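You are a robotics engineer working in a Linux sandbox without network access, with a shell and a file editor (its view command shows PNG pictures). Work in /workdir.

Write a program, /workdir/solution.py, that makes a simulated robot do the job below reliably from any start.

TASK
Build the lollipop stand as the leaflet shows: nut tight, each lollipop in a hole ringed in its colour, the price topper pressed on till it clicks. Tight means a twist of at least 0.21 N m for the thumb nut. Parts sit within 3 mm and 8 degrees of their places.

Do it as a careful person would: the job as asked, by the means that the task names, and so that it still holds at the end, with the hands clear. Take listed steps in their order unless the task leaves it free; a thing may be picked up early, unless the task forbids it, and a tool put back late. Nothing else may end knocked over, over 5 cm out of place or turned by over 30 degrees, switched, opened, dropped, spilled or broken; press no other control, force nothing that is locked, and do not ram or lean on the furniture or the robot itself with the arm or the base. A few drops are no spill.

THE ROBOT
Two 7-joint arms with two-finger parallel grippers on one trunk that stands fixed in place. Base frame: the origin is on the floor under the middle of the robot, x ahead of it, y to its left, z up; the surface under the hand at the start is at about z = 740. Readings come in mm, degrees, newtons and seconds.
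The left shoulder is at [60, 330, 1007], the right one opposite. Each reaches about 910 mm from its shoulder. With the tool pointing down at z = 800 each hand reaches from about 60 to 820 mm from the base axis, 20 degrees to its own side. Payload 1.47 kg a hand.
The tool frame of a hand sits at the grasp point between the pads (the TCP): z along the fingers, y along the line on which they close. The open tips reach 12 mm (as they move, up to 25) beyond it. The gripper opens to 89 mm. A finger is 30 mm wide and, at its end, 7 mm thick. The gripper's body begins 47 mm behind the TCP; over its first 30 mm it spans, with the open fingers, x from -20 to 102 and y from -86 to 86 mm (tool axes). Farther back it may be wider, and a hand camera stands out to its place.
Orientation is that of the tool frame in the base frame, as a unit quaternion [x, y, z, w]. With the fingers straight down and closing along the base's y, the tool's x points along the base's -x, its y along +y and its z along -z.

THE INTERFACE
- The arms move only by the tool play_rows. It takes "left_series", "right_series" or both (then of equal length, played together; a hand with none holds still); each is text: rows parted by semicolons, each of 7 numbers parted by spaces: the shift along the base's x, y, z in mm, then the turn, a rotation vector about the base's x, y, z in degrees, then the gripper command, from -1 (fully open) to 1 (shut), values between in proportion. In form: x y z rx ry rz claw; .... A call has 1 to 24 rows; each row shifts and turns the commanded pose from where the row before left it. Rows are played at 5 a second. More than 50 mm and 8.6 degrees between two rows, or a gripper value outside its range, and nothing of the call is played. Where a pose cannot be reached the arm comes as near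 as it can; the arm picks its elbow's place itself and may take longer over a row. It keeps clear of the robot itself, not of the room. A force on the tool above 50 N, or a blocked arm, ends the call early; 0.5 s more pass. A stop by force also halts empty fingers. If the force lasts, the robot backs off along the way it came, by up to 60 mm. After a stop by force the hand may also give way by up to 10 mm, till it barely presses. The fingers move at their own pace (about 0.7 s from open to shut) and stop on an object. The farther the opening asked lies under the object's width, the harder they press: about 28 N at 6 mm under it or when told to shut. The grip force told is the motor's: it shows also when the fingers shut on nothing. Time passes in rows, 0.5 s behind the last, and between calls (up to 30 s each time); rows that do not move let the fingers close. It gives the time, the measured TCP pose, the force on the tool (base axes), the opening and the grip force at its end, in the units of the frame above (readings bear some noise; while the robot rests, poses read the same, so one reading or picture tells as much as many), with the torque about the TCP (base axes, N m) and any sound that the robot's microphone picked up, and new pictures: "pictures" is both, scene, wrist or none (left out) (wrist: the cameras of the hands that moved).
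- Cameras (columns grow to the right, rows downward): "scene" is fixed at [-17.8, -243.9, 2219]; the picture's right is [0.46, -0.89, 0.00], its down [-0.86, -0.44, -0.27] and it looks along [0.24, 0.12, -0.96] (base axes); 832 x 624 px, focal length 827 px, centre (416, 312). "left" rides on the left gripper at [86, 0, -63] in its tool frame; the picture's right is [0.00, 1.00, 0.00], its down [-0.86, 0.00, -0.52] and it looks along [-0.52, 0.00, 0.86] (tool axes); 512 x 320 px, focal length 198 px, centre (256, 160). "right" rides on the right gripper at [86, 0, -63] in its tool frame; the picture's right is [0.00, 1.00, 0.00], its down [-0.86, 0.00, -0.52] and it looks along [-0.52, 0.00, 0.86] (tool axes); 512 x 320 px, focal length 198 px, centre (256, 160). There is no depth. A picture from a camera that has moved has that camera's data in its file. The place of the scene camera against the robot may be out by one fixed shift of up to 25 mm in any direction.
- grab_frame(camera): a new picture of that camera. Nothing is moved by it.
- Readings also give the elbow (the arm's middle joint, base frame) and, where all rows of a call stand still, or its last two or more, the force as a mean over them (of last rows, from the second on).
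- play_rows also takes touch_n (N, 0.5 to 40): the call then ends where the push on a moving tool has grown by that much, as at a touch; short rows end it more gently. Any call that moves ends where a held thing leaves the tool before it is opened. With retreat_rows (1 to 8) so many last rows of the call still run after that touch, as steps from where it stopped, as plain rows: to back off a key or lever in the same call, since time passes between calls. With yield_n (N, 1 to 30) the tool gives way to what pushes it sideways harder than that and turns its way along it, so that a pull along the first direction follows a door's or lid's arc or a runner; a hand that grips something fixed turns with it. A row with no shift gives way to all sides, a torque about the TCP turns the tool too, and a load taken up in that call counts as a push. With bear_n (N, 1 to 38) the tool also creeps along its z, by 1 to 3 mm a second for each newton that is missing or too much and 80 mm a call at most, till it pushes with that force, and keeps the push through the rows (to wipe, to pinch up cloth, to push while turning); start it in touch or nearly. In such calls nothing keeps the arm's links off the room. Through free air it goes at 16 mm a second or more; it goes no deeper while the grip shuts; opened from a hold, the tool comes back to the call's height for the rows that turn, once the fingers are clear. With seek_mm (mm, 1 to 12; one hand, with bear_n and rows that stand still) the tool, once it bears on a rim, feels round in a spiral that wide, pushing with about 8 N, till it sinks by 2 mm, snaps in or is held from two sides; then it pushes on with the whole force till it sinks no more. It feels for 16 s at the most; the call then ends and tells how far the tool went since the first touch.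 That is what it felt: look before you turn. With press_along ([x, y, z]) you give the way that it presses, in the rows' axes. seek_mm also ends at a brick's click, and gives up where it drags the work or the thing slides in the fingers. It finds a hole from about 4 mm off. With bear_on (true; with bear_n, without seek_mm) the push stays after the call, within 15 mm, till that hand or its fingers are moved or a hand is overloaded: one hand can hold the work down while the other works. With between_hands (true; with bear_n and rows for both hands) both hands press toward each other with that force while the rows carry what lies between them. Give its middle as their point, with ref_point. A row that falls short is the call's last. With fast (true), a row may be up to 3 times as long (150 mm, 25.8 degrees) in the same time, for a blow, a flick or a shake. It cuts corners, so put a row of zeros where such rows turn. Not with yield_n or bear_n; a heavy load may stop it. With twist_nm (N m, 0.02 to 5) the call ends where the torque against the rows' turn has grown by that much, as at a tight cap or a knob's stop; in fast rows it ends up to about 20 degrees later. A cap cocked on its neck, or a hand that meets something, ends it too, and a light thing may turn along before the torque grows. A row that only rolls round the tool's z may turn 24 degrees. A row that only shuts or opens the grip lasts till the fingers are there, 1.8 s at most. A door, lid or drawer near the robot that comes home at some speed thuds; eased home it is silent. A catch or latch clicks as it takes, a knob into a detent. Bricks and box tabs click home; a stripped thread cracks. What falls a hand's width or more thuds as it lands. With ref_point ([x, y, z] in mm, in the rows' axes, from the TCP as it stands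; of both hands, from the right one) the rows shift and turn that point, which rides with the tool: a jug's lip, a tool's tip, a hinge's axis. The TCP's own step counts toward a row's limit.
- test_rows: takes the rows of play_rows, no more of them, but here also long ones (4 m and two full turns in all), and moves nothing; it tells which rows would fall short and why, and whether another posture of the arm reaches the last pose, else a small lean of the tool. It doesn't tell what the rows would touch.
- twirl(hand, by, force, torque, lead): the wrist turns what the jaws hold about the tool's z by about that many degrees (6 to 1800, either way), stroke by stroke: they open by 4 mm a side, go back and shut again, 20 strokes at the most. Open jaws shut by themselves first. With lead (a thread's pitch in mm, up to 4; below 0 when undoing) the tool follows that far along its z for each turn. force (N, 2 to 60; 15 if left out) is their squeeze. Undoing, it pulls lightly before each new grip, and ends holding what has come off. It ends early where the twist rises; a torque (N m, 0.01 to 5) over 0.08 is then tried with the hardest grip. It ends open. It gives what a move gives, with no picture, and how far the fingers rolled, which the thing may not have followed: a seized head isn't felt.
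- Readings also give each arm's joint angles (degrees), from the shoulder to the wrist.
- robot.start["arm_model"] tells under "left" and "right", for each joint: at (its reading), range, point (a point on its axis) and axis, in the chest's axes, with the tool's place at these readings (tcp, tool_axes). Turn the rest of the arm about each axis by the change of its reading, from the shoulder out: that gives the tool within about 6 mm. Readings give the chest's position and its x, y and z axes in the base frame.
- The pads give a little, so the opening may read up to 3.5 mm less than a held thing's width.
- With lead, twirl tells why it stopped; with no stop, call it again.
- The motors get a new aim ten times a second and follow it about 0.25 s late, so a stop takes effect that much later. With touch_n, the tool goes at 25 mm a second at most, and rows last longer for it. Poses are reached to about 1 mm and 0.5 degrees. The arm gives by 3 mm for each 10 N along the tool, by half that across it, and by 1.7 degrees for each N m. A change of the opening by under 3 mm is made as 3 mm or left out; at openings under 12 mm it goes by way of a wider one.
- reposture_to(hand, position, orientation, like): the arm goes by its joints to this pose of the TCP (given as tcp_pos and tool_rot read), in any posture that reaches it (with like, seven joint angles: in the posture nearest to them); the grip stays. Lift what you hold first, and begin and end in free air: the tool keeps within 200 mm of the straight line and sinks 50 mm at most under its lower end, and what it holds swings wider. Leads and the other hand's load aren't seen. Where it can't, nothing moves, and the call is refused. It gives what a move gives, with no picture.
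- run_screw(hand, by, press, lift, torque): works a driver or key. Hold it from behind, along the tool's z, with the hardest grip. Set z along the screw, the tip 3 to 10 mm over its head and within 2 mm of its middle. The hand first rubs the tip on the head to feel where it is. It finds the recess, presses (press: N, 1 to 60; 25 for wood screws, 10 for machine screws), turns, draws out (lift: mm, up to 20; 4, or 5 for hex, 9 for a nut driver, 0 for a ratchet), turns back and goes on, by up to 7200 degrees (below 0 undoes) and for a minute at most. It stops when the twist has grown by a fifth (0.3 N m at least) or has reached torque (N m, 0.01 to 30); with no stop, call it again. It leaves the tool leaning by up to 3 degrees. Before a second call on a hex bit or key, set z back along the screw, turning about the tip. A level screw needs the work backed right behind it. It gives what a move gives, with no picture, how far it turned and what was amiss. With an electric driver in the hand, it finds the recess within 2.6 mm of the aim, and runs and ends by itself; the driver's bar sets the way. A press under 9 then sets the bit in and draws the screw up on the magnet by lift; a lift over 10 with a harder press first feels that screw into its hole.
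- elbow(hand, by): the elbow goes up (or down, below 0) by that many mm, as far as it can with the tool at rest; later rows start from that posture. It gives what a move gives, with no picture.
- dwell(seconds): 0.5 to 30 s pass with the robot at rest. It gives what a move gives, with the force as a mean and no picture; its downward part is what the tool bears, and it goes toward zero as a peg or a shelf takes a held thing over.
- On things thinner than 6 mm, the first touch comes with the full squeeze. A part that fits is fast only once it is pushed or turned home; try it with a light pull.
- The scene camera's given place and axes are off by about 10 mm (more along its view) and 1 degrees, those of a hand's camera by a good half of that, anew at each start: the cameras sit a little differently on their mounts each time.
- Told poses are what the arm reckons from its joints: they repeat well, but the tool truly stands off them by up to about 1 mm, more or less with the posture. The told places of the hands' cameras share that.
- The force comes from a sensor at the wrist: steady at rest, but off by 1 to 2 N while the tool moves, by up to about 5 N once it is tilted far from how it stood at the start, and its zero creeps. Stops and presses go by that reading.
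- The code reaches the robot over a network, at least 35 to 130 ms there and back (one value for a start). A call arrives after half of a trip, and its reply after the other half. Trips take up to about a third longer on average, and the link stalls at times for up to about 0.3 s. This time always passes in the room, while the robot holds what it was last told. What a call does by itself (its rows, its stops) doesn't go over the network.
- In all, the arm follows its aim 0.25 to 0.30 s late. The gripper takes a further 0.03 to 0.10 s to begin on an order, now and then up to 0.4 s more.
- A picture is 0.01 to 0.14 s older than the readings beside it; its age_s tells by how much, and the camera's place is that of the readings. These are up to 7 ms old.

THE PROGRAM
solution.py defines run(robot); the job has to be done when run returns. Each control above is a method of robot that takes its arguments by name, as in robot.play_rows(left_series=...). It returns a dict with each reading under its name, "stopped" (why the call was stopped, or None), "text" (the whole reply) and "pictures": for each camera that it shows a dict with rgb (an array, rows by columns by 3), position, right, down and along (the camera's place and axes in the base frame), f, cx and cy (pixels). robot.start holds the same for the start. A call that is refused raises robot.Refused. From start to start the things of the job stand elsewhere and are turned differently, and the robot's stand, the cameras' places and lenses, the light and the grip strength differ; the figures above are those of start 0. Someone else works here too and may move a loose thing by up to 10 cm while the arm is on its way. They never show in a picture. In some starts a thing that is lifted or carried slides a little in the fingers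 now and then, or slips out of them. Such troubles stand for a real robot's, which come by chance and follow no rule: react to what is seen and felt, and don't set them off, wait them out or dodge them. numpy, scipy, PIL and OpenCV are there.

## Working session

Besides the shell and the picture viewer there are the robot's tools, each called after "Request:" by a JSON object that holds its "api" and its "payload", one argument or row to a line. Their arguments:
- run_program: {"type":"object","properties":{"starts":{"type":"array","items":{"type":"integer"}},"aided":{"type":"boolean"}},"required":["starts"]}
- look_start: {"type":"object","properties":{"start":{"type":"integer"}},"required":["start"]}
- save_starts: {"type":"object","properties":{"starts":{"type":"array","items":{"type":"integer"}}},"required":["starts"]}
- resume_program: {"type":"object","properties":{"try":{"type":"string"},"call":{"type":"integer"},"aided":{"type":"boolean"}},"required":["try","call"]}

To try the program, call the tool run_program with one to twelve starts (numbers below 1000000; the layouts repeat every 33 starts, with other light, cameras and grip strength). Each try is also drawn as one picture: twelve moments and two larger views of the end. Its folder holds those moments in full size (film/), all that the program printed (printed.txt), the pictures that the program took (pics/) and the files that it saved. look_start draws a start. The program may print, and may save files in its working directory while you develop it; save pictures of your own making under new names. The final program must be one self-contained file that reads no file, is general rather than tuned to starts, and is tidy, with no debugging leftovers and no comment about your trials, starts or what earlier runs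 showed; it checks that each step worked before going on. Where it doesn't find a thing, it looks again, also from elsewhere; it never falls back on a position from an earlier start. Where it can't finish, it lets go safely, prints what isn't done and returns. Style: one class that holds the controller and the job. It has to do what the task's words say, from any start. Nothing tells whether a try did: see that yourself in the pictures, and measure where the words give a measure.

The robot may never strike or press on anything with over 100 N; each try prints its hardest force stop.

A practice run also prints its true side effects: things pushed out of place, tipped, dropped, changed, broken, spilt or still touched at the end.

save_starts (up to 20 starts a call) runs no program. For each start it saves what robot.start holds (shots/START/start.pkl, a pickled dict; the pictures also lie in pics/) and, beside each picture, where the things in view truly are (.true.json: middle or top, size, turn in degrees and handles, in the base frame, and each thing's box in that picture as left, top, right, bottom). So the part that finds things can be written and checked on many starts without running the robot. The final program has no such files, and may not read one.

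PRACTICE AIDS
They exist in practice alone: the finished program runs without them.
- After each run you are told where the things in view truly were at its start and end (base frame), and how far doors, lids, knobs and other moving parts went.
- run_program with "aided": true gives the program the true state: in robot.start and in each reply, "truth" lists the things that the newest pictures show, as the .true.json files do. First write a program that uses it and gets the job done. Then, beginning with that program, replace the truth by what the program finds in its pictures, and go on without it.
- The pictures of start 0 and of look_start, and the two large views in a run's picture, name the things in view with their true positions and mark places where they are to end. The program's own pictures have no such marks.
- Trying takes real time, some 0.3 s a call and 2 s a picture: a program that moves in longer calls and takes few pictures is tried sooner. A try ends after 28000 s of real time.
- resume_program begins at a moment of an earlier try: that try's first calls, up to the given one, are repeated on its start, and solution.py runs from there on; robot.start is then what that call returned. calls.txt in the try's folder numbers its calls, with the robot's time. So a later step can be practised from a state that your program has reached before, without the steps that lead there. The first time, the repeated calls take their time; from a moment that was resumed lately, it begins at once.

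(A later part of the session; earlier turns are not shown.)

```bash
cd /workdir && ls && wc -l src/*.py && cat build.sh && diff -r src bak/src_053 && echo same
```

```text
__pycache__
bak
build.sh
dev
lg
pics
runs
shots
solution.py
src
start0
tmp
   161 src/a_geometry.py
   199 src/b_models.py
   208 src/c_vision.py
   272 src/d_detect.py
   388 src/e_planning.py
   256 src/m_motion.py
   178 src/n_seeing.py
   163 src/o_handling.py
   483 src/p_job.py
  2308 total
#!/bin/bash
# build.sh [dev]: joins the sources into solution.py; with 'dev', adds the logging shim
cd /workdir; cat src/*.py > solution.py
[ "$1" = dev ] && echo "exec(open('/workdir/dev/shim.py').read())" >> solution.py
python -m py_compile solution.py && wc -l solution.py
same
```

```bash
cd /workdir && cat src/p_job.py
```

```text
    # ------------------------------------------------------------ the column

    def lying(self, kind):
        things = [t for t in self.loose if t.kind == kind]
        if not things:
            raise Setback(f"no {kind} is to be seen")
        return things

    def holes(self, colour):
        """The free holes ringed in a colour: each as its tier's place in the stack and its ring's number."""
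        return [(k, n) for k, part in enumerate(self.stack) for n, ring in enumerate(RINGS.get(part.kind, ()))
                if ring[0] == colour and (k, n) not in self.planted]

    def standing(self, hole):
        """A lollipop as it stands in a hole."""
        colour = RINGS[self.stack[hole[0]].kind][hole[1]][0]
        return make_thing(colour, self.hole_place(hole) + (STICK - HOLE_DEPTH) * UP, DOWN)

    def hole_place(self, hole):
        part = self.stack[hole[0]]
        return part.place + part.rot @ RINGS[part.kind][hole[1]][1]

    def finished_solid(self):
        """The stand as it will be."""
        foot = self.stack[0]
        parts = [make_thing(kind, foot.place + seat * UP, foot.rot) for kind, seat, _ in COLUMN]
        return solid_of([foot, *parts, *(make_thing(colour, p.place + p.rot @ at + (STICK - HOLE_DEPTH) * UP, DOWN)
                                         for p in parts for colour, at in RINGS.get(p.kind, ()))])

    def crowding(self):
        """The loose parts that the finished stand would cover or keep the hands from."""
        axis, stand = self.stack[0].place, self.finished_solid()
        fixed = solid_of([t for t in self.loose if t.kind in FIXTURES])
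        for thing in self.loose:
            near = norm(solid_of([thing])[:, :2] - axis[:2]).min()
            if thing.kind not in (*FIXTURES, "large tier") and near < 190:
                if near < 104 or best_grasp(self.arms, all_grasps(thing), np.r_[stand, fixed], limit=4) is None:
                    yield thing

    def make_room(self):
        """Moves aside what lies too near the foot, while the hands can still get at it."""
        for _ in range(8):
            thing = next((t for t in self.crowding() if best_grasp(self.arms, all_grasps(t), self.solid(t))), None)
            if thing is None:
                return
            self.relocate(thing, HANDS if thing.kind in LYING else ["left"])

    def plan_threading(self, kind, seat, leans):
        """The best part of a kind, with a grasp that brings it onto the post; and the hands that reach the post."""
        foot, yaws = self.stack[0], np.arange(0, 360, 10)
        solid = solid_of(self.loose + self.stack[1:]) if leans[0] else self.solid()
        costs = {(h, lean): delivery_costs(self.arms[h], [upright_grip(kind, foot.place + seat * UP, yaw, lean) for yaw in yaws],
                                           50, solid, POST_TOP + 15 - seat) + 0.5 * (h not in self.sighted)
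                 for h in HANDS for lean in leans}

        def sequel_for(thing):
            def sequel(hand, grasp):
                spins = yaws - grasp.yaw
                if kind in RINGS:
                    spins = azimuth(foot.rot[:, 0]) - azimuth(thing.rot[:, 0]) + np.arange(0, 360, 90)
                dear = costs[hand, grasp.lean][np.round((grasp.yaw + spins) / 10).astype(int) % len(yaws)]
                dear = dear + np.abs(wrap(spins)) / 300
                return dear.min(), spins[dear.argmin()]
            return sequel
        plans = [(best_grasp(self.arms, upright_grasps(t, leans), self.solid(t), sequel_for(t)), t) for t in self.lying(kind)]
        able = [h for h in HANDS if any(np.isfinite(costs[h, lean]).any() for lean in leans)]
        return *min(plans, key=lambda plan: plan[0].cost if plan[0] else np.inf), able

    def thread(self, kind, seat, leans):
        """Brings a part down the post onto its seat."""
        self.sight_stand("left")
        if kind == "large tier":
            self.make_room()
        for _ in range(7):
            grasp, thing, able = self.plan_threading(kind, seat, leans)
            if not able:
                raise Setback("no hand reaches the post")
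            if grasp is None:
                self.relocate(thing, able[:1])
            elif grasp.hand not in self.sighted:
                self.sight_stand(grasp.hand)
            elif self.pick(thing, grasp):
                break
        else:
            raise Setback(f"no hand can bring the {kind} to the post")
        hand = grasp.hand
        yaw = azimuth(self.carried(hand).rot[:, 0]) + grasp.plan
        if kind in RINGS:
            yaw += wrap(azimuth(self.stack[0].rot[:, 0]) - yaw, 90)
        self.travel(hand, self.on_post(hand, POST_TOP + 15, yaw), look=True)
        self.check_stand(hand)
        self.lower(hand, seat, yaw)
        self.stack.append(make_thing(kind, self.stack[0].place + seat * UP, turn(azimuth(self.carried(hand).rot[:, 0]) * UP)))
        if kind == "nut" and self.holding(hand):
            self.screw(hand)
        else:
            self.release(hand, 50)
        self.leave_post(hand)

    def leave_post(self, hand):
        self.shift(hand, (TABLE + POST_TOP + 45 - self.aim[hand][0][2]) * UP, step=25, look=True)
        self.check_stand(hand)

    def on_post(self, hand, height, yaw):
        """The tool's pose that holds its part upright on the post's axis."""
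        return compose((self.stack[0].place + height * UP, turn(yaw * UP)), inverse(pose_of(self.held[hand])))

    def check_stand(self, hand):
        """Checks the stand's place by a hand's newest picture, as far as its load leaves the stand in sight."""
        gauge = self.gauges()[-1]
        seen = fit([altered(gauge, views=[self.view_past_load(hand)])], (8, 4, 2, 1.5))
        if seen.sighted >= 40 and (seen.support < 0.3 or norm(seen.place - gauge.place) > 5):
            raise Setback("the stand is not where it was")

    def lower(self, hand, seat, yaw):
        """Lowers a held part over the stud and along the post till it bears on its seat, or slips down to it."""
        held, twists, stalls = self.held[hand], [7, -7, 14, -14, 22, -22, 30, -30, 38, -38, 45], 0
        end = seat + 7 * (held.kind == "nut")
        self.settle(hand, self.on_post(hand, POST_TOP + 3, yaw), held.place)
        self.check_load(hand)
        while self.holding(hand):
            height = self.height(hand)
            if height < end - 9:
                raise Setback(f"the {held.kind} met no seat")
            if stalls == 3 or norm((self.carried(hand).place - self.stack[0].place)[:2]) > 11:
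                raise Setback(f"the {held.kind} does not go down the post")
            goal, step = next((goal, step) for goal, step in ((POST_TOP - 8, 2), (max(TAPER[1], end + 6), 5),
                                                              (max(TAPER[0], end + 6), 3), (end + 6, 5), (end - 12, 2))
                              if goal < height - 2)
            if not self.shift(hand, (goal - height) * UP, step=step, touch_n=4) or not self.holding(hand):
                continue
            height = self.height(hand)
            if height < end + 2.5:
                return
            self.move(hand, rest=3, bear_n=5, seek_mm=4 + 2 * stalls if height > POST_TOP - 6 else 2, press_along=[0, 0, -1])
            if self.height(hand) < height - 2:
                stalls = 0
            elif height < min(end + 12, POST_TOP - 8):
                return
            elif held.kind in RINGS and TAPER[0] < height < TAPER[1] and twists:
                self.shift(hand, (TAPER[1] - height) * UP, step=5)
                self.settle(hand, self.on_post(hand, TAPER[1], yaw + twists.pop(0)), held.place)
            else:
                stalls += 1
                self.shift(hand, 4 * UP)
                self.settle(hand, self.on_post(hand, height + 4, yaw), held.place)

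    def height(self, hand):
        """How high over the table a hand has its load."""
        return self.carried(hand).place[2] - TABLE

    def screw(self, hand):
        """Turns the nut between the fingers down the thread till it is tight."""
        self.held[hand] = None
        for _ in range(6):
            stopped = self.call("twirl", hand=hand, by=1080, force=20, torque=TIGHT, lead=PITCH)["stopped"]
            self.aim[hand], self.gap[hand] = self.pose(hand), self.opening(hand)
            if stopped and "torque asked for" in stopped:
                self.tight = True
                return
        raise Setback("the nut does not come tight")

    def tighten(self):
        """Takes hold again of a nut that sits loose on the stud, and tightens it."""
        nut = altered(self.stack[-1], place=self.stack[-1].place + 5 * UP)
        grasp = best_grasp(self.arms, upright_grasps(nut, (0,)), solid_of(self.loose + self.stack[:-2]))
        if grasp is None:
            raise Setback("no hand reaches the nut")
        if grasp.hand not in self.sighted:
            return self.sight_stand(grasp.hand)
        self.park(OTHER[grasp.hand])
        self.gap[grasp.hand] = grasp.opening
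        self.travel(grasp.hand, raised(grasp.pose, HOVER), look=True)
        self.check_stand(grasp.hand)
        self.settle(grasp.hand, raised(grasp.pose, 25))
        if self.shift(grasp.hand, -25 * UP, step=5, touch_n=4) or not self.pinch(grasp.hand, grasp.width):
            raise self.mishap(grasp.hand, grasp.pose, "the fingers did not close on the nut")
        self.screw(grasp.hand)
        self.leave_post(grasp.hand)

    # --------------------------------------------------------- the lollipops

    def plan_passing(self, kind, targets):
        """The best thing of a kind, with a grasp from which it can be stood at one of the targets.

        The targets are places for the thing, by a key each. A thing that lies has to pass to the other hand.
        With no grasp, the thing given is one that has to be moved first."""
        solid, ends = self.solid(), {}
        yaws = np.arange(0, 360, 15) if kind in COLOURS else azimuth(self.stack[0].rot[:, 0]) + np.arange(0, 360, 90)
        for hand in HANDS:
            for lean in STANDING_LEANS:
                options = [(key, (place - rot @ axial_grip(kind, lean)[0], rot))
                           for key, place in targets.items() for rot in (tool_axes(yaw, lean) for yaw in yaws)]
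                costs = delivery_costs(self.arms[hand], [pose for _, pose in options], 36, solid, 50)
                if kind in COLOURS:
                    mouths = np.array([self.hole_place(hole) for hole, _ in options])
                    costs += blindness([raised(pose, HOLE_DEPTH + 8) for _, pose in options], mouths, solid)
                ends[hand, lean] = costs.min() + abs(lean + 5) / 15 + 0.5 * (hand not in self.sighted), options[costs.argmin()]
        if all(np.isinf(cost) for cost, _ in ends.values()):
            fallen = [t for t in self.loose if t.kind in COLOURS and t.place[2] > TABLE + 40]
            if not fallen:
                raise Setback(f"no hand has room to stand the {kind} in its place")
            return None, min(fallen, key=lambda t: norm(t.place - self.stack[0].place))

        def sequel_for(thing):
            def sequel(hand, grasp):
                if on_socket(thing):
                    cost, (key, pose) = ends[hand, grasp.lean]
                    return cost, (hand, grasp.lean, None, key, pose)
                giving, best = compose(inverse(pose_of(thing)), grasp.pose), (np.inf, None)
                for lean in STANDING_LEANS:
                    cost, (key, pose) = ends[OTHER[hand], lean]
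                    for taking in taking_poses(kind, giving, lean) if cost < best[0] else ():
                        total = cost + tightness(passing_room(giving, grasp.width + 22, taking), 15, 5)
                        best = min(best, (total, (OTHER[hand], lean, taking, key, pose)), key=lambda entry: entry[0])
                return best
            return sequel
        best = None, self.lying(kind)[0]
        for thing in self.lying(kind):
            grasps = stick_grasps if kind in COLOURS else sign_grasps if on_socket(thing) else socket_grasps
            grasp = best_grasp(self.arms, grasps(thing), self.solid(thing), sequel_for(thing), best[0].cost if best[0] else np.inf)
            best = (grasp, thing) if grasp else best
        return best

    def fetch(self, kind, targets):
        """Gets a lollipop or the topper into the hand that is to stand it. Gives the hand, the target's key and the pose."""
        for _ in range(8):
            grasp, thing = self.plan_passing(kind, targets())
            if grasp is None:
                self.relocate(thing, HANDS)
                continue
            hand, lean, taking, key, pose = grasp.plan
            if hand not in self.sighted:
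                self.sight_stand(hand)
            elif self.pick(thing, grasp):
                if hand != grasp.hand:
                    self.hand_over(grasp.hand, lean, taking)
                return hand, key, pose
        raise Setback(f"no hand can bring the {kind} to the stand")

    def plant(self, colour):
        """Stands a lollipop in a free hole of its colour."""
        hand, hole, pose = self.fetch(colour, lambda: {hole: self.standing(hole).place for hole in self.holes(colour)})
        self.held[hand].slack = HEAD_SLACK
        self.travel(hand, raised(pose, HOLE_DEPTH + 30), look=True)
        toward = unit(pose[1][:, 0] * vec(1, 1, 0))
        for offset in (0, 0, 2, -2, 3.5, -3.5):
            views = [self.view_past_load(hand)]
            self.aim_stick(hand, self.find_ring(hole, views), pose[1])
            if self.insert(hand, self.find_ring(hole, views + [self.view_past_load(hand)]) + offset * toward, pose[1]):
                break
        else:
            raise self.mishap(hand, pose, f"the {colour} lollipop does not go into its hole")
        self.release(hand, 38)
        self.shift(hand, 45 * UP, step=15, look=True)
        self.planted.add(hole)
        if shows(self.standing(hole), [self.view(hand)], 0.35) is False:
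            raise Setback(f"the {colour} lollipop does not stand in its hole")

    def find_ring(self, hole, views):
        """The place of a hole, by its ring in some views."""
        lollipop = self.standing(hole)
        ring = fit([altered(lollipop, place=self.hole_place(hole), rot=np.eye(3), parts=[spot(lollipop.kind, 9.25, 0)],
                            solid=beads(0 * UP), slack=ROUND, views=views)], (7, 4, 2, 1.5))
        if ring.support < 0.4:
            raise Setback(f"the {lollipop.kind} ring is not where it was")
        return ring.place

    def insert(self, hand, mouth, rot):
        """Lowers the held stick into a hole, and tells whether it bears on the bottom.

        If it meets the tier's top instead, that tells just how far it stands out from the hand, and it is lifted again."""
        tip, pose = self.stick_pose(hand, mouth, rot)
        self.move(hand, raised(pose, 13), step=12)
        self.settle(hand, raised(pose, 7), tip)
        touched = self.shift(hand, -(HOLE_DEPTH + 14) * UP, step=2.5, touch_n=3)
        self.check_load(hand)
        depth, held = pose[0][2] - self.pose(hand)[0][2], self.held[hand]
        if touched and depth > 7:
            return True
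        held.slack = FELT_SLACK if touched else HEAD_SLACK
        if touched:
            held.place = held.place - (depth + 1) * held.rot[:, 2]
        self.shift(hand, (max(depth, 0) + 26) * UP, step=10, look=True)
        return False

    def aim_stick(self, hand, mouth, rot):
        """Holds a lollipop's tip before plain wood beside a hole, where it shows best, and measures how it points.

        Its head may have slid back between the fingers."""
        view, held, solid = self.view(hand), self.held[hand], self.solid()
        tip, (_, upright) = self.stick_pose(hand, mouth, rot)
        sight = unit(upright @ (CAMERA - tip))
        spots = mouth + np.concatenate([away * heading(np.arange(0, 360, 20.0)) for away in (18, 24)])
        patch = slab(14, 8, 0, 3)[:, :3] @ turn(azimuth(sight) * UP).T - 3 * unit(sight * vec(1, 1, 0))
        tips = spots + 18 / sight[2] * sight
        poses = [(place - upright @ tip, upright) for place in tips]
        axis = self.stack[0].place[:2]
        overhang = norm((spots[:, None] + patch)[..., :2] - axis).max(1) - norm(mouth[:2] - axis) - 9
        costs = 30 * (1 - shown([view], "wood", spots[:, None] + patch).mean(1)) + np.maximum(overhang, 0) / 2
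        costs += norm(tips - mouth) / 15 + blindness(poses, tips, solid)
        costs += tightness(self.room_at(hand, poses, solid, cKDTree(solid[:, :3])), 10, 4)
        if np.isfinite(costs.min()):
            self.move(hand, poses[costs.argmin()], step=15, look=True)
        view = self.view(hand)
        view = in_frame(view, *view.tool)
        heads = [fit([altered(held, place=held.place - slid * held.rot[:, 2], views=[view])], (6, 3, 2, 1.5))
                 for slid in held.slack[2] * vec(0, -1.5, 1.5, 3, 4.5)]
        head = max(heads, key=lambda t: t.support - norm(t.place - held.place) / 70).place
        way, clarity = held_stick(view, head, held.rot[:, 2])
        self.held[hand] = put(held, (head, frame(way, EX) if clarity > 0.2 else held.rot))
        if norm(rot @ self.held[hand].rot[:, 2] + UP) > 0.25:
            raise Setback(f"the {held.kind} lollipop sits askew in the fingers")

    def stick_pose(self, hand, target, rot):
        """A held stick's tip in the tool frame, and the tool's pose, near some axes, that stands it upright at a target."""
        held = self.held[hand]
        tip, rot = held.place + STICK * held.rot[:, 2], swing(rot @ held.rot[:, 2], -UP) @ rot
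        return tip, (target - rot @ tip, rot)

    # ------------------------------------------------------------ the topper

    def crown(self):
        """Presses the price topper onto the stud till it clicks.

        It first sets the socket's rim on the stud, to feel how far the socket stands out from the hand."""
        hand, _, (place, rot) = self.fetch("topper", lambda: {"stud": self.stack[0].place + STUD * UP})
        self.travel(hand, raised((place, rot), 45), look=True)
        self.check_stand(hand)
        view = self.view(hand)
        self.find_socket(hand, view)
        self.touch_stud(hand, rot, 8 * rot[:, 1], 10)
        self.held[hand].place = self.held[hand].place + (POST_TOP - self.height(hand)) * UP @ rot
        self.find_socket(hand, view)
        self.sounds = ""
        for reach in (4, 7, 10):
            self.shift(hand, (POST_TOP + 4 - self.height(hand)) * UP, step=5)
            self.touch_stud(hand, rot, 0 * UP, 4)
            self.move(hand, rest=8, bear_n=8, press_along=[0, 0, -1])
            if self.height(hand) > POST_TOP - 4:
                self.move(hand, rest=3, bear_n=8, seek_mm=reach, press_along=[0, 0, -1])
            if self.height(hand) < POST_TOP - 4:
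                break
        else:
            raise Setback("the topper does not go onto the stud")
        self.press_home(hand)
        self.stack.append(put(self.held[hand], (self.stack[0].place + STUD * UP, self.carried(hand).rot)))
        self.release(hand, 30)
        self.shift(hand, 60 * UP, step=15)

    def find_socket(self, hand, view):
        """Measures in a view how far the held topper's socket lies off the tool's axis."""
        held = self.held[hand]
        socket = fit([altered(held, parts=held.parts[:1], views=[in_frame(view, *view.tool)],
                              slack=vec(4, 0.5, 0.02, 0.02, 0.02, 0.02))], (6, 4, 2, 1.5))
        if socket.support < 0.3:
            raise Setback("the topper sits askew in the fingers")
        self.held[hand] = put(held, pose_of(socket))

    def touch_stud(self, hand, rot, aside, height):
        """Lowers the topper, from a height over the stud and so far aside of it, till it touches."""
        socket = self.held[hand].place
        self.settle(hand, (self.stack[0].place + (POST_TOP + height) * UP + aside - rot @ socket, rot), socket)
        touched = self.shift(hand, -(height + 12) * UP, step=2, touch_n=3)
        self.check_load(hand)
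        if not touched:
            raise Setback("the topper does not meet the stud")

    def press_home(self, hand):
        """Presses ever harder on the topper till it snaps; failing that, tries with a light pull whether it is fast."""
        for force in (16, 24, 32, 38, 38):
            if "snap" in self.sounds:
                break
            self.move(hand, rest=10, bear_n=force, press_along=[0, 0, -1])
        height = self.height(hand)
        self.move(hand, rest=6, bear_n=1, press_along=[0, 0, -1])
        if "snap" not in self.sounds:
            self.shift(hand, 8 * UP, step=1, touch_n=3)
            if self.height(hand) > height + 2:
                raise Setback("the topper does not click")

    # --------------------------------------------------------------- the job

    def back_off(self, hand):
        """Takes a hand straight up from whatever it was at."""
        if self.held[hand] is None:
            self.grip(hand, max(self.gap[hand], min(self.opening(hand) + 15, 50)))
        place = self.aim[hand][0]
        near = self.stack and norm(place[:2] - self.stack[0].place[:2]) < 130
        clear = TABLE + (POST_TOP + (105 if self.held[hand] is not None else 70) if near else 110)
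        if place[2] < clear:
            self.shift(hand, (clear - place[2]) * UP, step=20)

    def free_hands(self):
        """Lays down what the hands hold, and parks them."""
        for hand in HANDS:
            self.back_off(hand)
        for hand in sorted(HANDS, key=lambda h: self.held[h] is not None):
            if self.held[hand] is not None:
                self.lay_down(hand)
            self.park(hand)

    def review(self):
        """Frees the hands and takes a fresh look at everything."""
        self.free_hands()
        self.survey()
        self.reviewed = True

    def persist(self, done, step, *arguments):
        """Works at a step till it is done, with a review after each setback."""
        setbacks, troubled = 0, False
        while troubled or not done():
            try:
                if troubled:
                    self.review()
                    troubled = False
                else:
                    self.reviewed = False
                    step(*arguments)
                    setbacks, self.vacated = 0, []
            except TROUBLES as trouble:
                print(f"Setback: {trouble}.")
                setbacks, troubled = setbacks + 1, True
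                if setbacks > PATIENCE:
                    raise

    def undone(self):
        """What is still to do."""
        tasks = [f"put the {kind} on the post" for kind, _, _ in COLUMN[max(len(self.stack) - 1, 0):]]
        tasks += ["tighten the nut"] * (not self.tight)
        for colour in COLOURS:
            count = COUNTS[colour] - sum(t.kind == colour for t in self.built())
            tasks += [f"stand {count} {colour} lollipop(s)"] * (count > 0)
        return tasks + ["press the topper on"] * (len(self.stack) < len(COLUMN) + 2)

    def work(self):
        """Does the leaflet's steps in their order, and looks the stand over after each tier's lollipops and at the end."""
        self.persist(lambda: self.stack, self.find_foot)
        for count, part in enumerate(COLUMN, 2):
            self.persist(lambda: len(self.stack) >= count, self.thread, *part)
        self.persist(lambda: self.tight, self.tighten)
        self.fill(("red", "green"))
        self.fill(COLOURS)
        self.persist(lambda: len(self.stack) > len(COLUMN) + 1, self.crown)
        self.fill(COLOURS)

    def fill(self, colours):
        """Stands lollipops of some colours, in this order, till a review shows one in each of their holes."""
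        def wanted():
            return [colour for colour in colours if self.holes(colour)]
        for _ in range(4):
            self.persist(lambda: not wanted(), lambda: self.plant(wanted()[0]))
            self.persist(lambda: self.reviewed, self.review)
            if not wanted():
                return
        raise Setback("the lollipops do not stay in their holes")

    def find_foot(self):
        self.survey()
        if not self.stack:
            raise Setback("the stand's foot is not to be seen")

    def let_go(self):
        """Sets a load that found no better place down gently, right below its hand."""
        for hand in HANDS:
            if self.held[hand] is not None:
                self.shift(hand, (TABLE - self.aim[hand][0][2]) * UP, step=5, touch_n=2.5)
                self.release(hand, 50)
                self.back_off(hand)

    def build(self):
        """Does the job, leaves the hands empty and clear, and tells what is not done."""
        for stage in (self.work, self.free_hands, self.let_go):
            try:
                stage()
            except TROUBLES as trouble:
                print(f"Stopping: {trouble}.")
        print("Not done: " + "; ".join(self.undone()) + "." if self.undone() else "The stand is built.")


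def run(robot):
    StandBuilder(robot).build()
```

```bash
cd /workdir && cat src/o_handling.py src/m_motion.py
```

```text
    # -------------------------------------------------------------- handling

    def holding(self, hand):
        return self.opening(hand) > self.held[hand].width - 3

    def check_load(self, hand):
        held = self.held[hand]
        if held is not None and not self.holding(hand):
            self.held[hand] = None
            raise Setback(f"the {held.kind} has slipped out of the {hand} hand")

    def pinch(self, hand, width, **options):
        """Closes the fingers, and tells whether they have something of this width between them."""
        self.grip(hand, width - 10, **options)
        return width - 2.5 < self.opening(hand) < width + 2.5

    def stirred(self, thing, view):
        """A lollipop close by a lying thing that a view shows to have rolled from its place, or None."""
        for other in self.loose if thing.kind in LYING else ():
            if other is not thing and other.kind in COLOURS and distance(other, thing) < 60:
                before = [t for t in self.loose + self.built()
                          if t.kind not in FIXTURES and norm(t.place - view.place) < norm(other.place - view.place)]
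                head = fit([altered(other, views=[behind(view, before)], slack=vec(30, 30, 1, 0.02, 0.02, 0.02))], (8, 4, 2))
                if head.sighted >= 16 and (head.support < 0.25 or norm(head.place - other.place) > 7):
                    return other
        return None

    def approach(self, thing, grasp):
        """Brings a hand over a thing for a last look, and gives the thing as it shows; None if it or a neighbour has moved."""
        hand, hover = grasp.hand, raised(grasp.pose, HOVER)
        self.park(OTHER[hand])
        self.gap[hand] = max(grasp.opening, 44 * (clearance(hover, 44, self.solid()) > 8))
        self.travel(hand, hover, grasp.pose, look=True)
        view = self.view(hand)
        seen = refit(thing, [view])
        doubted = thing if seen is None or norm(seen.place - thing.place) > 8 else self.stirred(thing, view)
        if doubted is not None:
            found = self.look_closer(hand, doubted)
            if found is None:
                raise self.mishap(hand, grasp.pose, f"the {doubted.kind} is not where it was")
            if norm(found.place - doubted.place) > 4 or norm(found.rot[:, 2] - doubted.rot[:, 2]) > 0.1:
                return None
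            self.loose = [doubted if t is found else t for t in self.loose]
            seen = found if doubted is thing else seen
            self.gap[hand] = grasp.opening
            self.travel(hand, hover, grasp.pose)
        if self.gap[hand] != grasp.opening:
            self.grip(hand, grasp.opening)
        return altered(seen, place=thing.place) if norm(seen.place - thing.place) < 2.5 else seen

    def pick(self, thing, grasp):
        """Takes a thing off the table, unless it turns out to lie otherwise. Tells whether it did."""
        hand, seen = grasp.hand, self.approach(thing, grasp)
        if seen is None:
            return False
        spin = turn(rotvec(seen.rot @ thing.rot.T) * UP) if thing.kind in LYING else np.eye(3)
        pose = (seen.place - thing.place) * vec(1, 1, 0) + thing.place + spin @ (grasp.pose[0] - thing.place), spin @ grasp.pose[1]
        if descent_room(pose, grasp.opening, grasp.width, self.solid(thing)) < 0.1:
            pose = grasp.pose
        if thing.kind in LYING and not on_socket(thing):
            pose = shying(pose, grasp, seen, [t for t in self.loose if t is not thing] + self.built())
        if not self.descend(hand, pose):
            raise self.mishap(hand, pose, f"the fingers met something on their way to the {thing.kind}")
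        if not self.pinch(hand, grasp.width):
            raise self.mishap(hand, pose, f"the fingers did not close on the {thing.kind}")
        self.loose = [t for t in self.loose if t is not thing]
        self.take(hand, seen, grasp.width)
        self.lift(hand)
        return True

    def descend(self, hand, pose):
        """Brings an open hand down to a grasp's pose, making up for how far it stands off its aim. Tells whether it got there."""
        self.move(hand, raised(pose, 32))
        drift = (pose[0] - self.pose(hand)[0]) * vec(0.7, 0.7, 0)
        touched = self.shift(hand, drift + (pose[0][2] - self.aim[hand][0][2]) * UP, step=5, touch_n=5)
        short = self.pose(hand)[0][2] - pose[0][2]
        if not touched and short > 1:
            self.shift(hand, -0.8 * min(short, 3) * UP, touch_n=5)
        return self.pose(hand)[0][2] < pose[0][2] + 3

    def take(self, hand, thing, width):
        """Notes how a thing sits between the fingers that have just closed on it, which centre it and line up its stem."""
        place, rot = compose(inverse(self.pose(hand)), pose_of(thing))
        if abs(rot[1, 2]) < 0.65:
            place = place * vec(1, 0, 1)
            if thing.kind == "topper" or width < HEAD:
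                rot = swing(rot[:, 2], unit(rot[:, 2] * vec(1, 0, 1))) @ rot
        self.held[hand] = altered(thing, place=place, rot=rot, width=width, views=[])

    def lift(self, hand):
        """Lifts what a hand has taken, drawing it out first if it lies under the stand's rim."""
        body, axis = solid_of([self.carried(hand)]), self.stack[0].place
        under = 98 - (norm(body[:, :2] - axis[:2]) - body[:, 3]).min()
        if len(self.stack) > 2 and under > 0 and body[:, 2].min() < TABLE + 30:
            self.shift(hand, 4 * UP)
            self.shift(hand, under * unit((self.aim[hand][0] - axis) * vec(1, 1, 0)), step=10)
        self.shift(hand, 12 * UP, step=6)
        self.shift(hand, (HOVER - 12) * UP, step=25)
        self.check_load(hand)

    def release(self, hand, gap):
        self.held[hand] = None
        self.grip(hand, gap)

    def lay_down(self, hand, users=()):
        """Lays what a hand holds on a free part of the table that the users' hands reach well."""
        held = self.held[hand]
        gap = min(held.width + 18, 50)
        solid = np.r_[self.solid(), solid_of(self.vacated)]
        pose = free_spot(self.arms, hand, users or [hand], held, self.pose(hand), gap, solid, self.stack[0].place, self.edge)
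        if pose is None:
            raise Setback(f"there is no room to lay the {held.kind} down")
        self.travel(hand, raised(pose, HOVER), pose)
        self.move(hand, raised(pose, 14), step=25)
        self.move(hand, raised(pose, -6), step=3, touch_n=2.5)
        self.check_load(hand)
        self.loose.append(at_rest(self.carried(hand)))
        self.release(hand, gap)
        self.shift(hand, HOVER * UP, step=25)

    def relocate(self, thing, users):
        """Moves a thing to where it is easier to take; if no hand gets at it, moves a neighbour that is in the way."""
        near = [t for t in self.loose if t.kind not in FIXTURES and distance(t, thing) < 50]
        for leeway, other in product((0, 1.2), sorted(near, key=lambda t: (t is not thing, distance(t, thing)))):
            grasp = best_grasp(self.arms, all_grasps(other), self.solid(other) - vec(0, 0, 0, leeway))
            if grasp is not None:
                if self.pick(other, grasp):
                    self.vacated.append(other)
                    self.lay_down(grasp.hand, users)
                return
        raise Setback(f"no hand can take the {thing.kind}")

    def hand_over(self, giver, lean, taking):
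        """Passes a lollipop or the topper to the other hand, which takes it by its upper end."""
        taker, held = OTHER[giver], self.held[giver]
        giving = meeting(self.arms, giver, held, taking, self.solid(), self.edge)
        if giving is None:
            raise Setback("the hands find no place to meet")
        self.travel(giver, giving)
        width, opening, standoff = (SIGN_WIDTH, 30, 60) if held.kind == "topper" else (2 * HEAD, 45, 45)
        self.gap[taker] = opening
        expected = pose_of(self.carried(giver))
        self.travel(taker, backed(compose(expected, taking), standoff), compose(expected, taking))
        self.play({h: [self.aim[h]] for h in HANDS}, look=True)
        self.check_load(giver)
        slack = vec(3, 3, 5, 3, 3, 5) if held.kind == "topper" else vec(3, 3, 5, 0.02, 0.02, 0.02)
        seen = fit([altered(held, place=0 * UP, rot=np.eye(3), slack=slack,
                            views=[in_frame(self.view(h), *expected) for h in HANDS])], (10, 6, 3, 2))
        if seen.support < 0.3:
            raise Setback(f"the {held.kind} does not sit in the {giver} hand as it should")
        pose = compose(compose(expected, pose_of(seen)), taking)
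        self.move(taker, backed(pose, standoff - 10))
        self.shift(taker, pose[0] - self.pose(taker)[0], step=5, touch_n=4)
        if norm(self.pose(taker)[0] - pose[0]) > 4 or not self.pinch(taker, width):
            self.grip(taker, opening)
            self.move(taker, backed(self.aim[taker], standoff))
            raise Setback(f"the {taker} hand did not get hold of the {held.kind}")
        self.held[taker] = altered(put(held, axial_grip(held.kind, lean)), width=width)
        self.release(giver, held.width + 22)
        self.move(giver, backed(self.aim[giver], 60), step=20)
        self.check_load(taker)
        self.park(giver)


# ------------------------------------------------------------- the builder

# The parts in the leaflet's order, each with its seat's height over the table and the tool's leans that clear the post.
COLUMN = (("spacer", 16, (35, 39)), ("large tier", 38, (30, 34)), ("spacer", 80, (27, 31)),
          ("small tier", 102, (0, -12, 12)), ("collar", 140, (0, -10, 10)), ("nut", 149, (0,)))
TAPER = (110, 137)
PITCH, TIGHT = 1.25, 0.3
PATIENCE = 7
# How far a held lollipop's head may be off its known place: as taken, and once its tip has felt the tier.
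HEAD_SLACK, FELT_SLACK = vec(1.2, 0.3, 3.5, 0.02, 0.02, 0.02), vec(2, 0.3, 0.3, 0.02, 0.02, 0.02)
GAUGES = ("foot", "large tier", "small tier")
# Passes over the table: x, the cameras' yaw, and the left hand's y at each stop; the right hand keeps 600 from it.
SURVEYS = (((470, 235, (100, 290, 480)), (570, 120, (560, 370, 180))),
           ((340, 130, (520, 340, 160)), (450, 200, (60, 240, 420))),
           ((380, 180, (110, 330, 550)), (600, 170, (460, 290, 120))))


class Setback(Exception):
    """A step has failed in a way that a fresh look may mend."""


# Pictures that give a fit or a plan nothing to work with count as a setback too.
TROUBLES = (Setback, ValueError, IndexError, cv2.error)


class StandBuilder:
    """The controller of both arms, and the job."""

    def __init__(self, robot):
        self.robot = robot
        self.state = dict(robot.start)
        chest, chest_axes = np.array(self.state["chest position"]), np.array(self.state["chest axes"])
        self.arms = {h: arm_from_model(robot.start["arm_model"][h], chest, chest_axes) for h in HANDS}
        self.aim = {h: self.pose(h) for h in HANDS}
        self.gap = dict.fromkeys(HANDS, FULL_GAP)
        self.held = dict.fromkeys(HANDS)
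        self.mounts = {h: np.zeros(6) for h in HANDS}
        self.balance = {}
        self.references = []
        self.edge = None
        self.loose = []
        self.stack = []
        self.planted = set()
        self.vacated = []
        self.sighted = set()
        self.sounds = ""
        self.tight = False
        self.reviewed = False

    # ------------------------------------------------------------ controller

    def pose(self, hand):
        return np.array(self.state[f"{hand}_tcp_pos"]), Rotation.from_quat(self.state[f"{hand}_tool_rot"]).as_matrix()

    def opening(self, hand):
        return self.state[f"{hand}_finger_gap"]

    def joints(self, hand):
        return np.array(self.state[f"{hand}_joint angles"])

    def call(self, control, **options):
        try:
            reply = getattr(self.robot, control)(**options)
        except self.robot.Refused as refusal:
            raise Setback(f"{control} was refused ({refusal})") from refusal
        self.state.update(reply)
        self.sounds += "".join(line for line in reply["text"].split("\n") if line.startswith("heard"))
        return reply

    def steps(self, hand, path, step, sweep):
        """Cuts a path of poses into steps of at most step mm and sweep degrees; gives the pose after each."""
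        poses = [self.aim[hand]]
        for place, rot in path:
            start, start_rot = poses[-1]
            spin = rotvec(rot @ start_rot.T)
            count = max(1, int(np.ceil(max(norm(place - start) / step, norm(spin) / sweep))))
            poses += [(start + s * (place - start), turn(s * spin) @ start_rot) for s in np.arange(1, count + 1) / count]
        return poses[1:]

    def rows(self, hand, poses):
        claw = 1 - 2 * self.gap[hand] / FULL_GAP
        rows = [np.r_[b[0] - a[0], rotvec(b[1] @ a[1].T), claw] for a, b in zip([self.aim[hand], *poses], poses)]
        return "; ".join(" ".join(f"{value:.4f}" for value in row) for row in rows)

    def play(self, paths, step=48.0, sweep=8.4, rest=0, look=False, **options):
        """Plays a path of poses for each hand named. Gives why it was stopped, if it was."""
        series = {h: self.steps(h, path, step, sweep) for h, path in paths.items()}
        length = max(len(poses) for poses in series.values()) + max(rest, look)
        for first in range(0, length, 24):
            part = {h: (poses + poses[-1:] * length)[first:min(first + 24, length)] for h, poses in series.items()}
            texts = {f"{h}_series": self.rows(h, poses) for h, poses in part.items()}
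            pictures = "wrist" if look and first + 24 >= length else "none"
            stopped = self.call("play_rows", pictures=pictures, **texts, **options)["stopped"]
            for hand, poses in part.items():
                self.aim[hand] = self.commanded(hand, poses, stopped, options)
            if stopped or any(norm(self.aim[h][0] - poses[-1][0]) > 1 for h, poses in part.items()):
                break
        return stopped

    def commanded(self, hand, poses, stopped, options):
        """The pose that the next rows will start from."""
        place, rot = self.pose(hand)
        if "bear_n" in options or stopped and "on the row's line" not in stopped:
            return place, rot
        if stopped:
            start, way = self.aim[hand][0], unit(poses[-1][0] - self.aim[hand][0])
            return start + way * ((place - start) @ way), min(poses, key=lambda pose: norm(pose[0] - place))[1]
        return (place, rot) if "out of reach" in self.state["text"] or not self.stands_at(hand, poses[-1]) else poses[-1]

    def stands_at(self, hand, pose):
        place, rot = self.pose(hand)
        return norm(place - pose[0]) < 6 and norm(rotvec(rot @ pose[1].T)) < 4

    def move(self, hand, pose=None, **options):
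        """Moves a hand in a straight line."""
        return self.play({hand: [pose or self.aim[hand]]}, **options)

    def shift(self, hand, by, **options):
        return self.move(hand, (self.aim[hand][0] + by, self.aim[hand][1]), **options)

    def grip(self, hand, gap, **options):
        """Drives the fingers to an opening, and waits for them."""
        self.gap[hand] = float(np.clip(gap, 0, FULL_GAP))
        self.move(hand, **options)

    def settle(self, hand, pose, point=0 * UP):
        """Moves a hand to a pose, and corrects it till a point of the tool truly stands plumb with its place."""
        self.move(hand, pose, step=12, rest=1)
        for _ in range(2):
            error = (compose(pose, (point, np.eye(3)))[0] - compose(self.pose(hand), (point, np.eye(3)))[0]) * vec(1, 1, 0)
            if norm(error) < 0.7:
                break
            self.shift(hand, 0.65 * error, rest=1)

    def route(self, hand, pose, height=0.0, insets=(0, 0), bulge=0.0):
        """A path to a pose that turns the wrist the way round which its joints allow.

        It keeps to a height but for a share of its length at each end, and bulges toward the robot."""
        (start, start_rot), (place, rot) = self.aim[hand], pose
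        arm = self.arms[hand]
        between = forward(arm, np.radians(np.linspace(self.joints(hand), postures(arm, place, rot)[0][0], 12)))[1]
        yaws = np.unwrap([split_rotation(r)[1] for r in [start_rot, *between, rot]], period=360)
        first, last = np.r_[split_rotation(start_rot)[0], yaws[0]], np.r_[split_rotation(rot)[0], yaws[-1]]
        count = int(np.ceil(max((norm(place - start) + 2 * bulge) / 45, norm(last - first) / 8, 1 + 3 * any(insets))))
        path = []
        for s in np.linspace(0, 1, count + 1):
            point, angles = start + s * (place - start) - bulge * np.sin(np.pi * s) * EX, first + s * (last - first)
            point[2] += max(height - point[2], 0) * min([1] + [way / inset for way, inset in zip((s, 1 - s), insets) if inset])
            path.append((point, turn(angles[:3]) @ tool_axes(angles[3])))
        return path[int(path[0][0][2] < start[2] + 0.5):] + [pose] * int(path[-1][0][2] > place[2] + 0.5)

    def room_at(self, hand, poses, solid, tree):
        """The room that a hand and its load have at each of some poses."""
        gaps = {self.gap[hand], self.opening(hand)} if self.held[hand] is None else {self.opening(hand)}
        room = np.array([min(clearance(pose, gap, solid) for gap in gaps) for pose in poses])
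        if self.held[hand] is not None:
            load = solid_of([self.held[hand]])
            load = load[::len(load) // 150 + 1]
            for k, pose in enumerate(poses):
                body = placed(load, *pose)
                away, nearest = tree.query(body[:, :3])
                room[k] = min(room[k], (np.minimum(away - solid[nearest, 3], body[:, 2] - TABLE) - body[:, 3]).min())
        return room

    def in_reach(self, hand, path):
        """Asks the robot whether an arm can follow a path from where it stands."""
        poses = self.steps(hand, path, 48, 8.4)
        poses = [poses[k] for k in np.unique(np.linspace(0, len(poses) - 1, 24).round().astype(int))]
        return "fall short" not in self.call("test_rows", **{f"{hand}_series": self.rows(hand, poses)})["text"]

    def free_way(self, hand, pose, onward=()):
        """The lowest path to a pose that is free and in reach, or None. The arm must have room for onward poses too.

        Where an end lies tight, the path is to widen its berth as it leaves that end."""
        arm, now, other = self.arms[hand], self.joints(hand), OTHER[hand]
        solid = np.r_[self.solid(), gripper_solid(self.pose(other), self.opening(other)),
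                      solid_of([self.carried(other)] if self.held[other] is not None else [])]
        tree, ends = cKDTree(solid[:, :3]), np.array([self.aim[hand][0], pose[0]])
        berths = np.minimum(self.room_at(hand, [self.aim[hand], pose], solid, tree), arm_clearance(arm, [now], solid)) - 1
        ways = [()] + [(height, insets, bulge) for bulge in (0, 110) for height in range(880, 1200, 55) if height > ends[:, 2].min()
                       for insets in ((0.3, 0.3), (0, 0), (0, 0.6), (0.6, 0))]
        best, limit = None, np.inf
        for rank, way in enumerate(ways):
            if 0.05 * rank >= limit:
                break
            path = self.route(hand, pose, *way)
            poses = self.steps(hand, path, 24, 9)
            places, rots = (np.array(part) for part in zip(*poses))
            room = self.room_at(hand, poses, solid, tree)
            arm_room = arm_clearance(arm, tracked(arm, now, self.steps(hand, [*path, *onward], 24, 9)), solid)
            room = np.minimum(room, [*arm_room[:len(poses) - 1], arm_room[len(poses) - 1:].min()])
            wanted = np.minimum((berths + norm(places[:, None] - ends) / 4).min(1), 18)
            cost = 0.05 * rank + 0.3 * np.isinf(postures(arm, places, rots)[1]).sum() + 0.5 * norm(np.maximum(wanted - room, 0))
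            if cost < limit and room.min() > min(*berths, 3) and self.in_reach(hand, path):
                best, limit = path, cost
        return best

    def travel(self, hand, pose, *onward, **options):
        """Takes a hand to a pose through free air; where its arm cannot get there from here, by way of its parking place."""
        for detour in (self.swivel(hand) > 90 and self.held[hand] is None, True):
            if detour:
                self.park(hand)
            self.raise_elbow(hand)
            path = self.free_way(hand, pose, onward)
            if path is not None:
                stopped = self.play({hand: path}, **options)
                for each in HANDS:
                    self.check_load(each)
                if stopped:
                    raise self.mishap(hand, pose, f"the {hand} hand met something on its way")
                if self.stands_at(hand, pose):
                    return
        raise self.mishap(hand, pose, f"the {hand} hand finds no way to where it is needed")

    def swivel(self, hand):
        return abs(self.joints(hand)[2])

    def raise_elbow(self, hand):
        """Brings up an elbow that has sunk to the side."""
        if 30 < self.swivel(hand) <= 90:
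            self.call("elbow", hand=hand, by=300)

    def mishap(self, hand, pose, what):
        """A setback at a pose, which later plans are to shun."""
        self.arms[hand].mishaps.append(pose)
        return Setback(what)

    def park(self, hand):
        """Takes a hand out of the other's way, and straightens its arm's posture."""
        pose = vec(310, 560 * SIDE[hand], 1040), tool_axes(180 + 35 * SIDE[hand])
        if norm(self.aim[hand][0] - pose[0]) > 10:
            self.raise_elbow(hand)
            path = self.free_way(hand, pose)
            if path is not None:
                self.play({hand: path})
            if not self.stands_at(hand, pose):
                inward = (self.arms[hand].points[0] - self.aim[hand][0]) * vec(1, 1, 0)
                self.shift(hand, max(1120 - self.aim[hand][0][2], 0) * UP + unit(inward) * max(norm(inward) - 480, 0))
        self.raise_elbow(hand)
        if self.swivel(hand) > 45 or not self.stands_at(hand, pose):
            self.repose(hand, pose)
        self.check_load(hand)

    def repose(self, hand, pose):
        """Takes an arm by its joints, from high in the air, to a pose with the elbow up."""
        if self.pose(hand)[0][2] < 1030:
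            raise Setback(f"the {hand} hand is stuck low over the table")
        try:
            self.call("reposture_to", hand=hand, position=pose[0].tolist(), like=postures(self.arms[hand], *pose)[0][0].tolist(),
                      orientation=Rotation.from_matrix(pose[1]).as_quat().tolist())
        except Setback:
            if not self.stands_at(hand, pose):
                raise
        self.aim[hand] = self.pose(hand)
```

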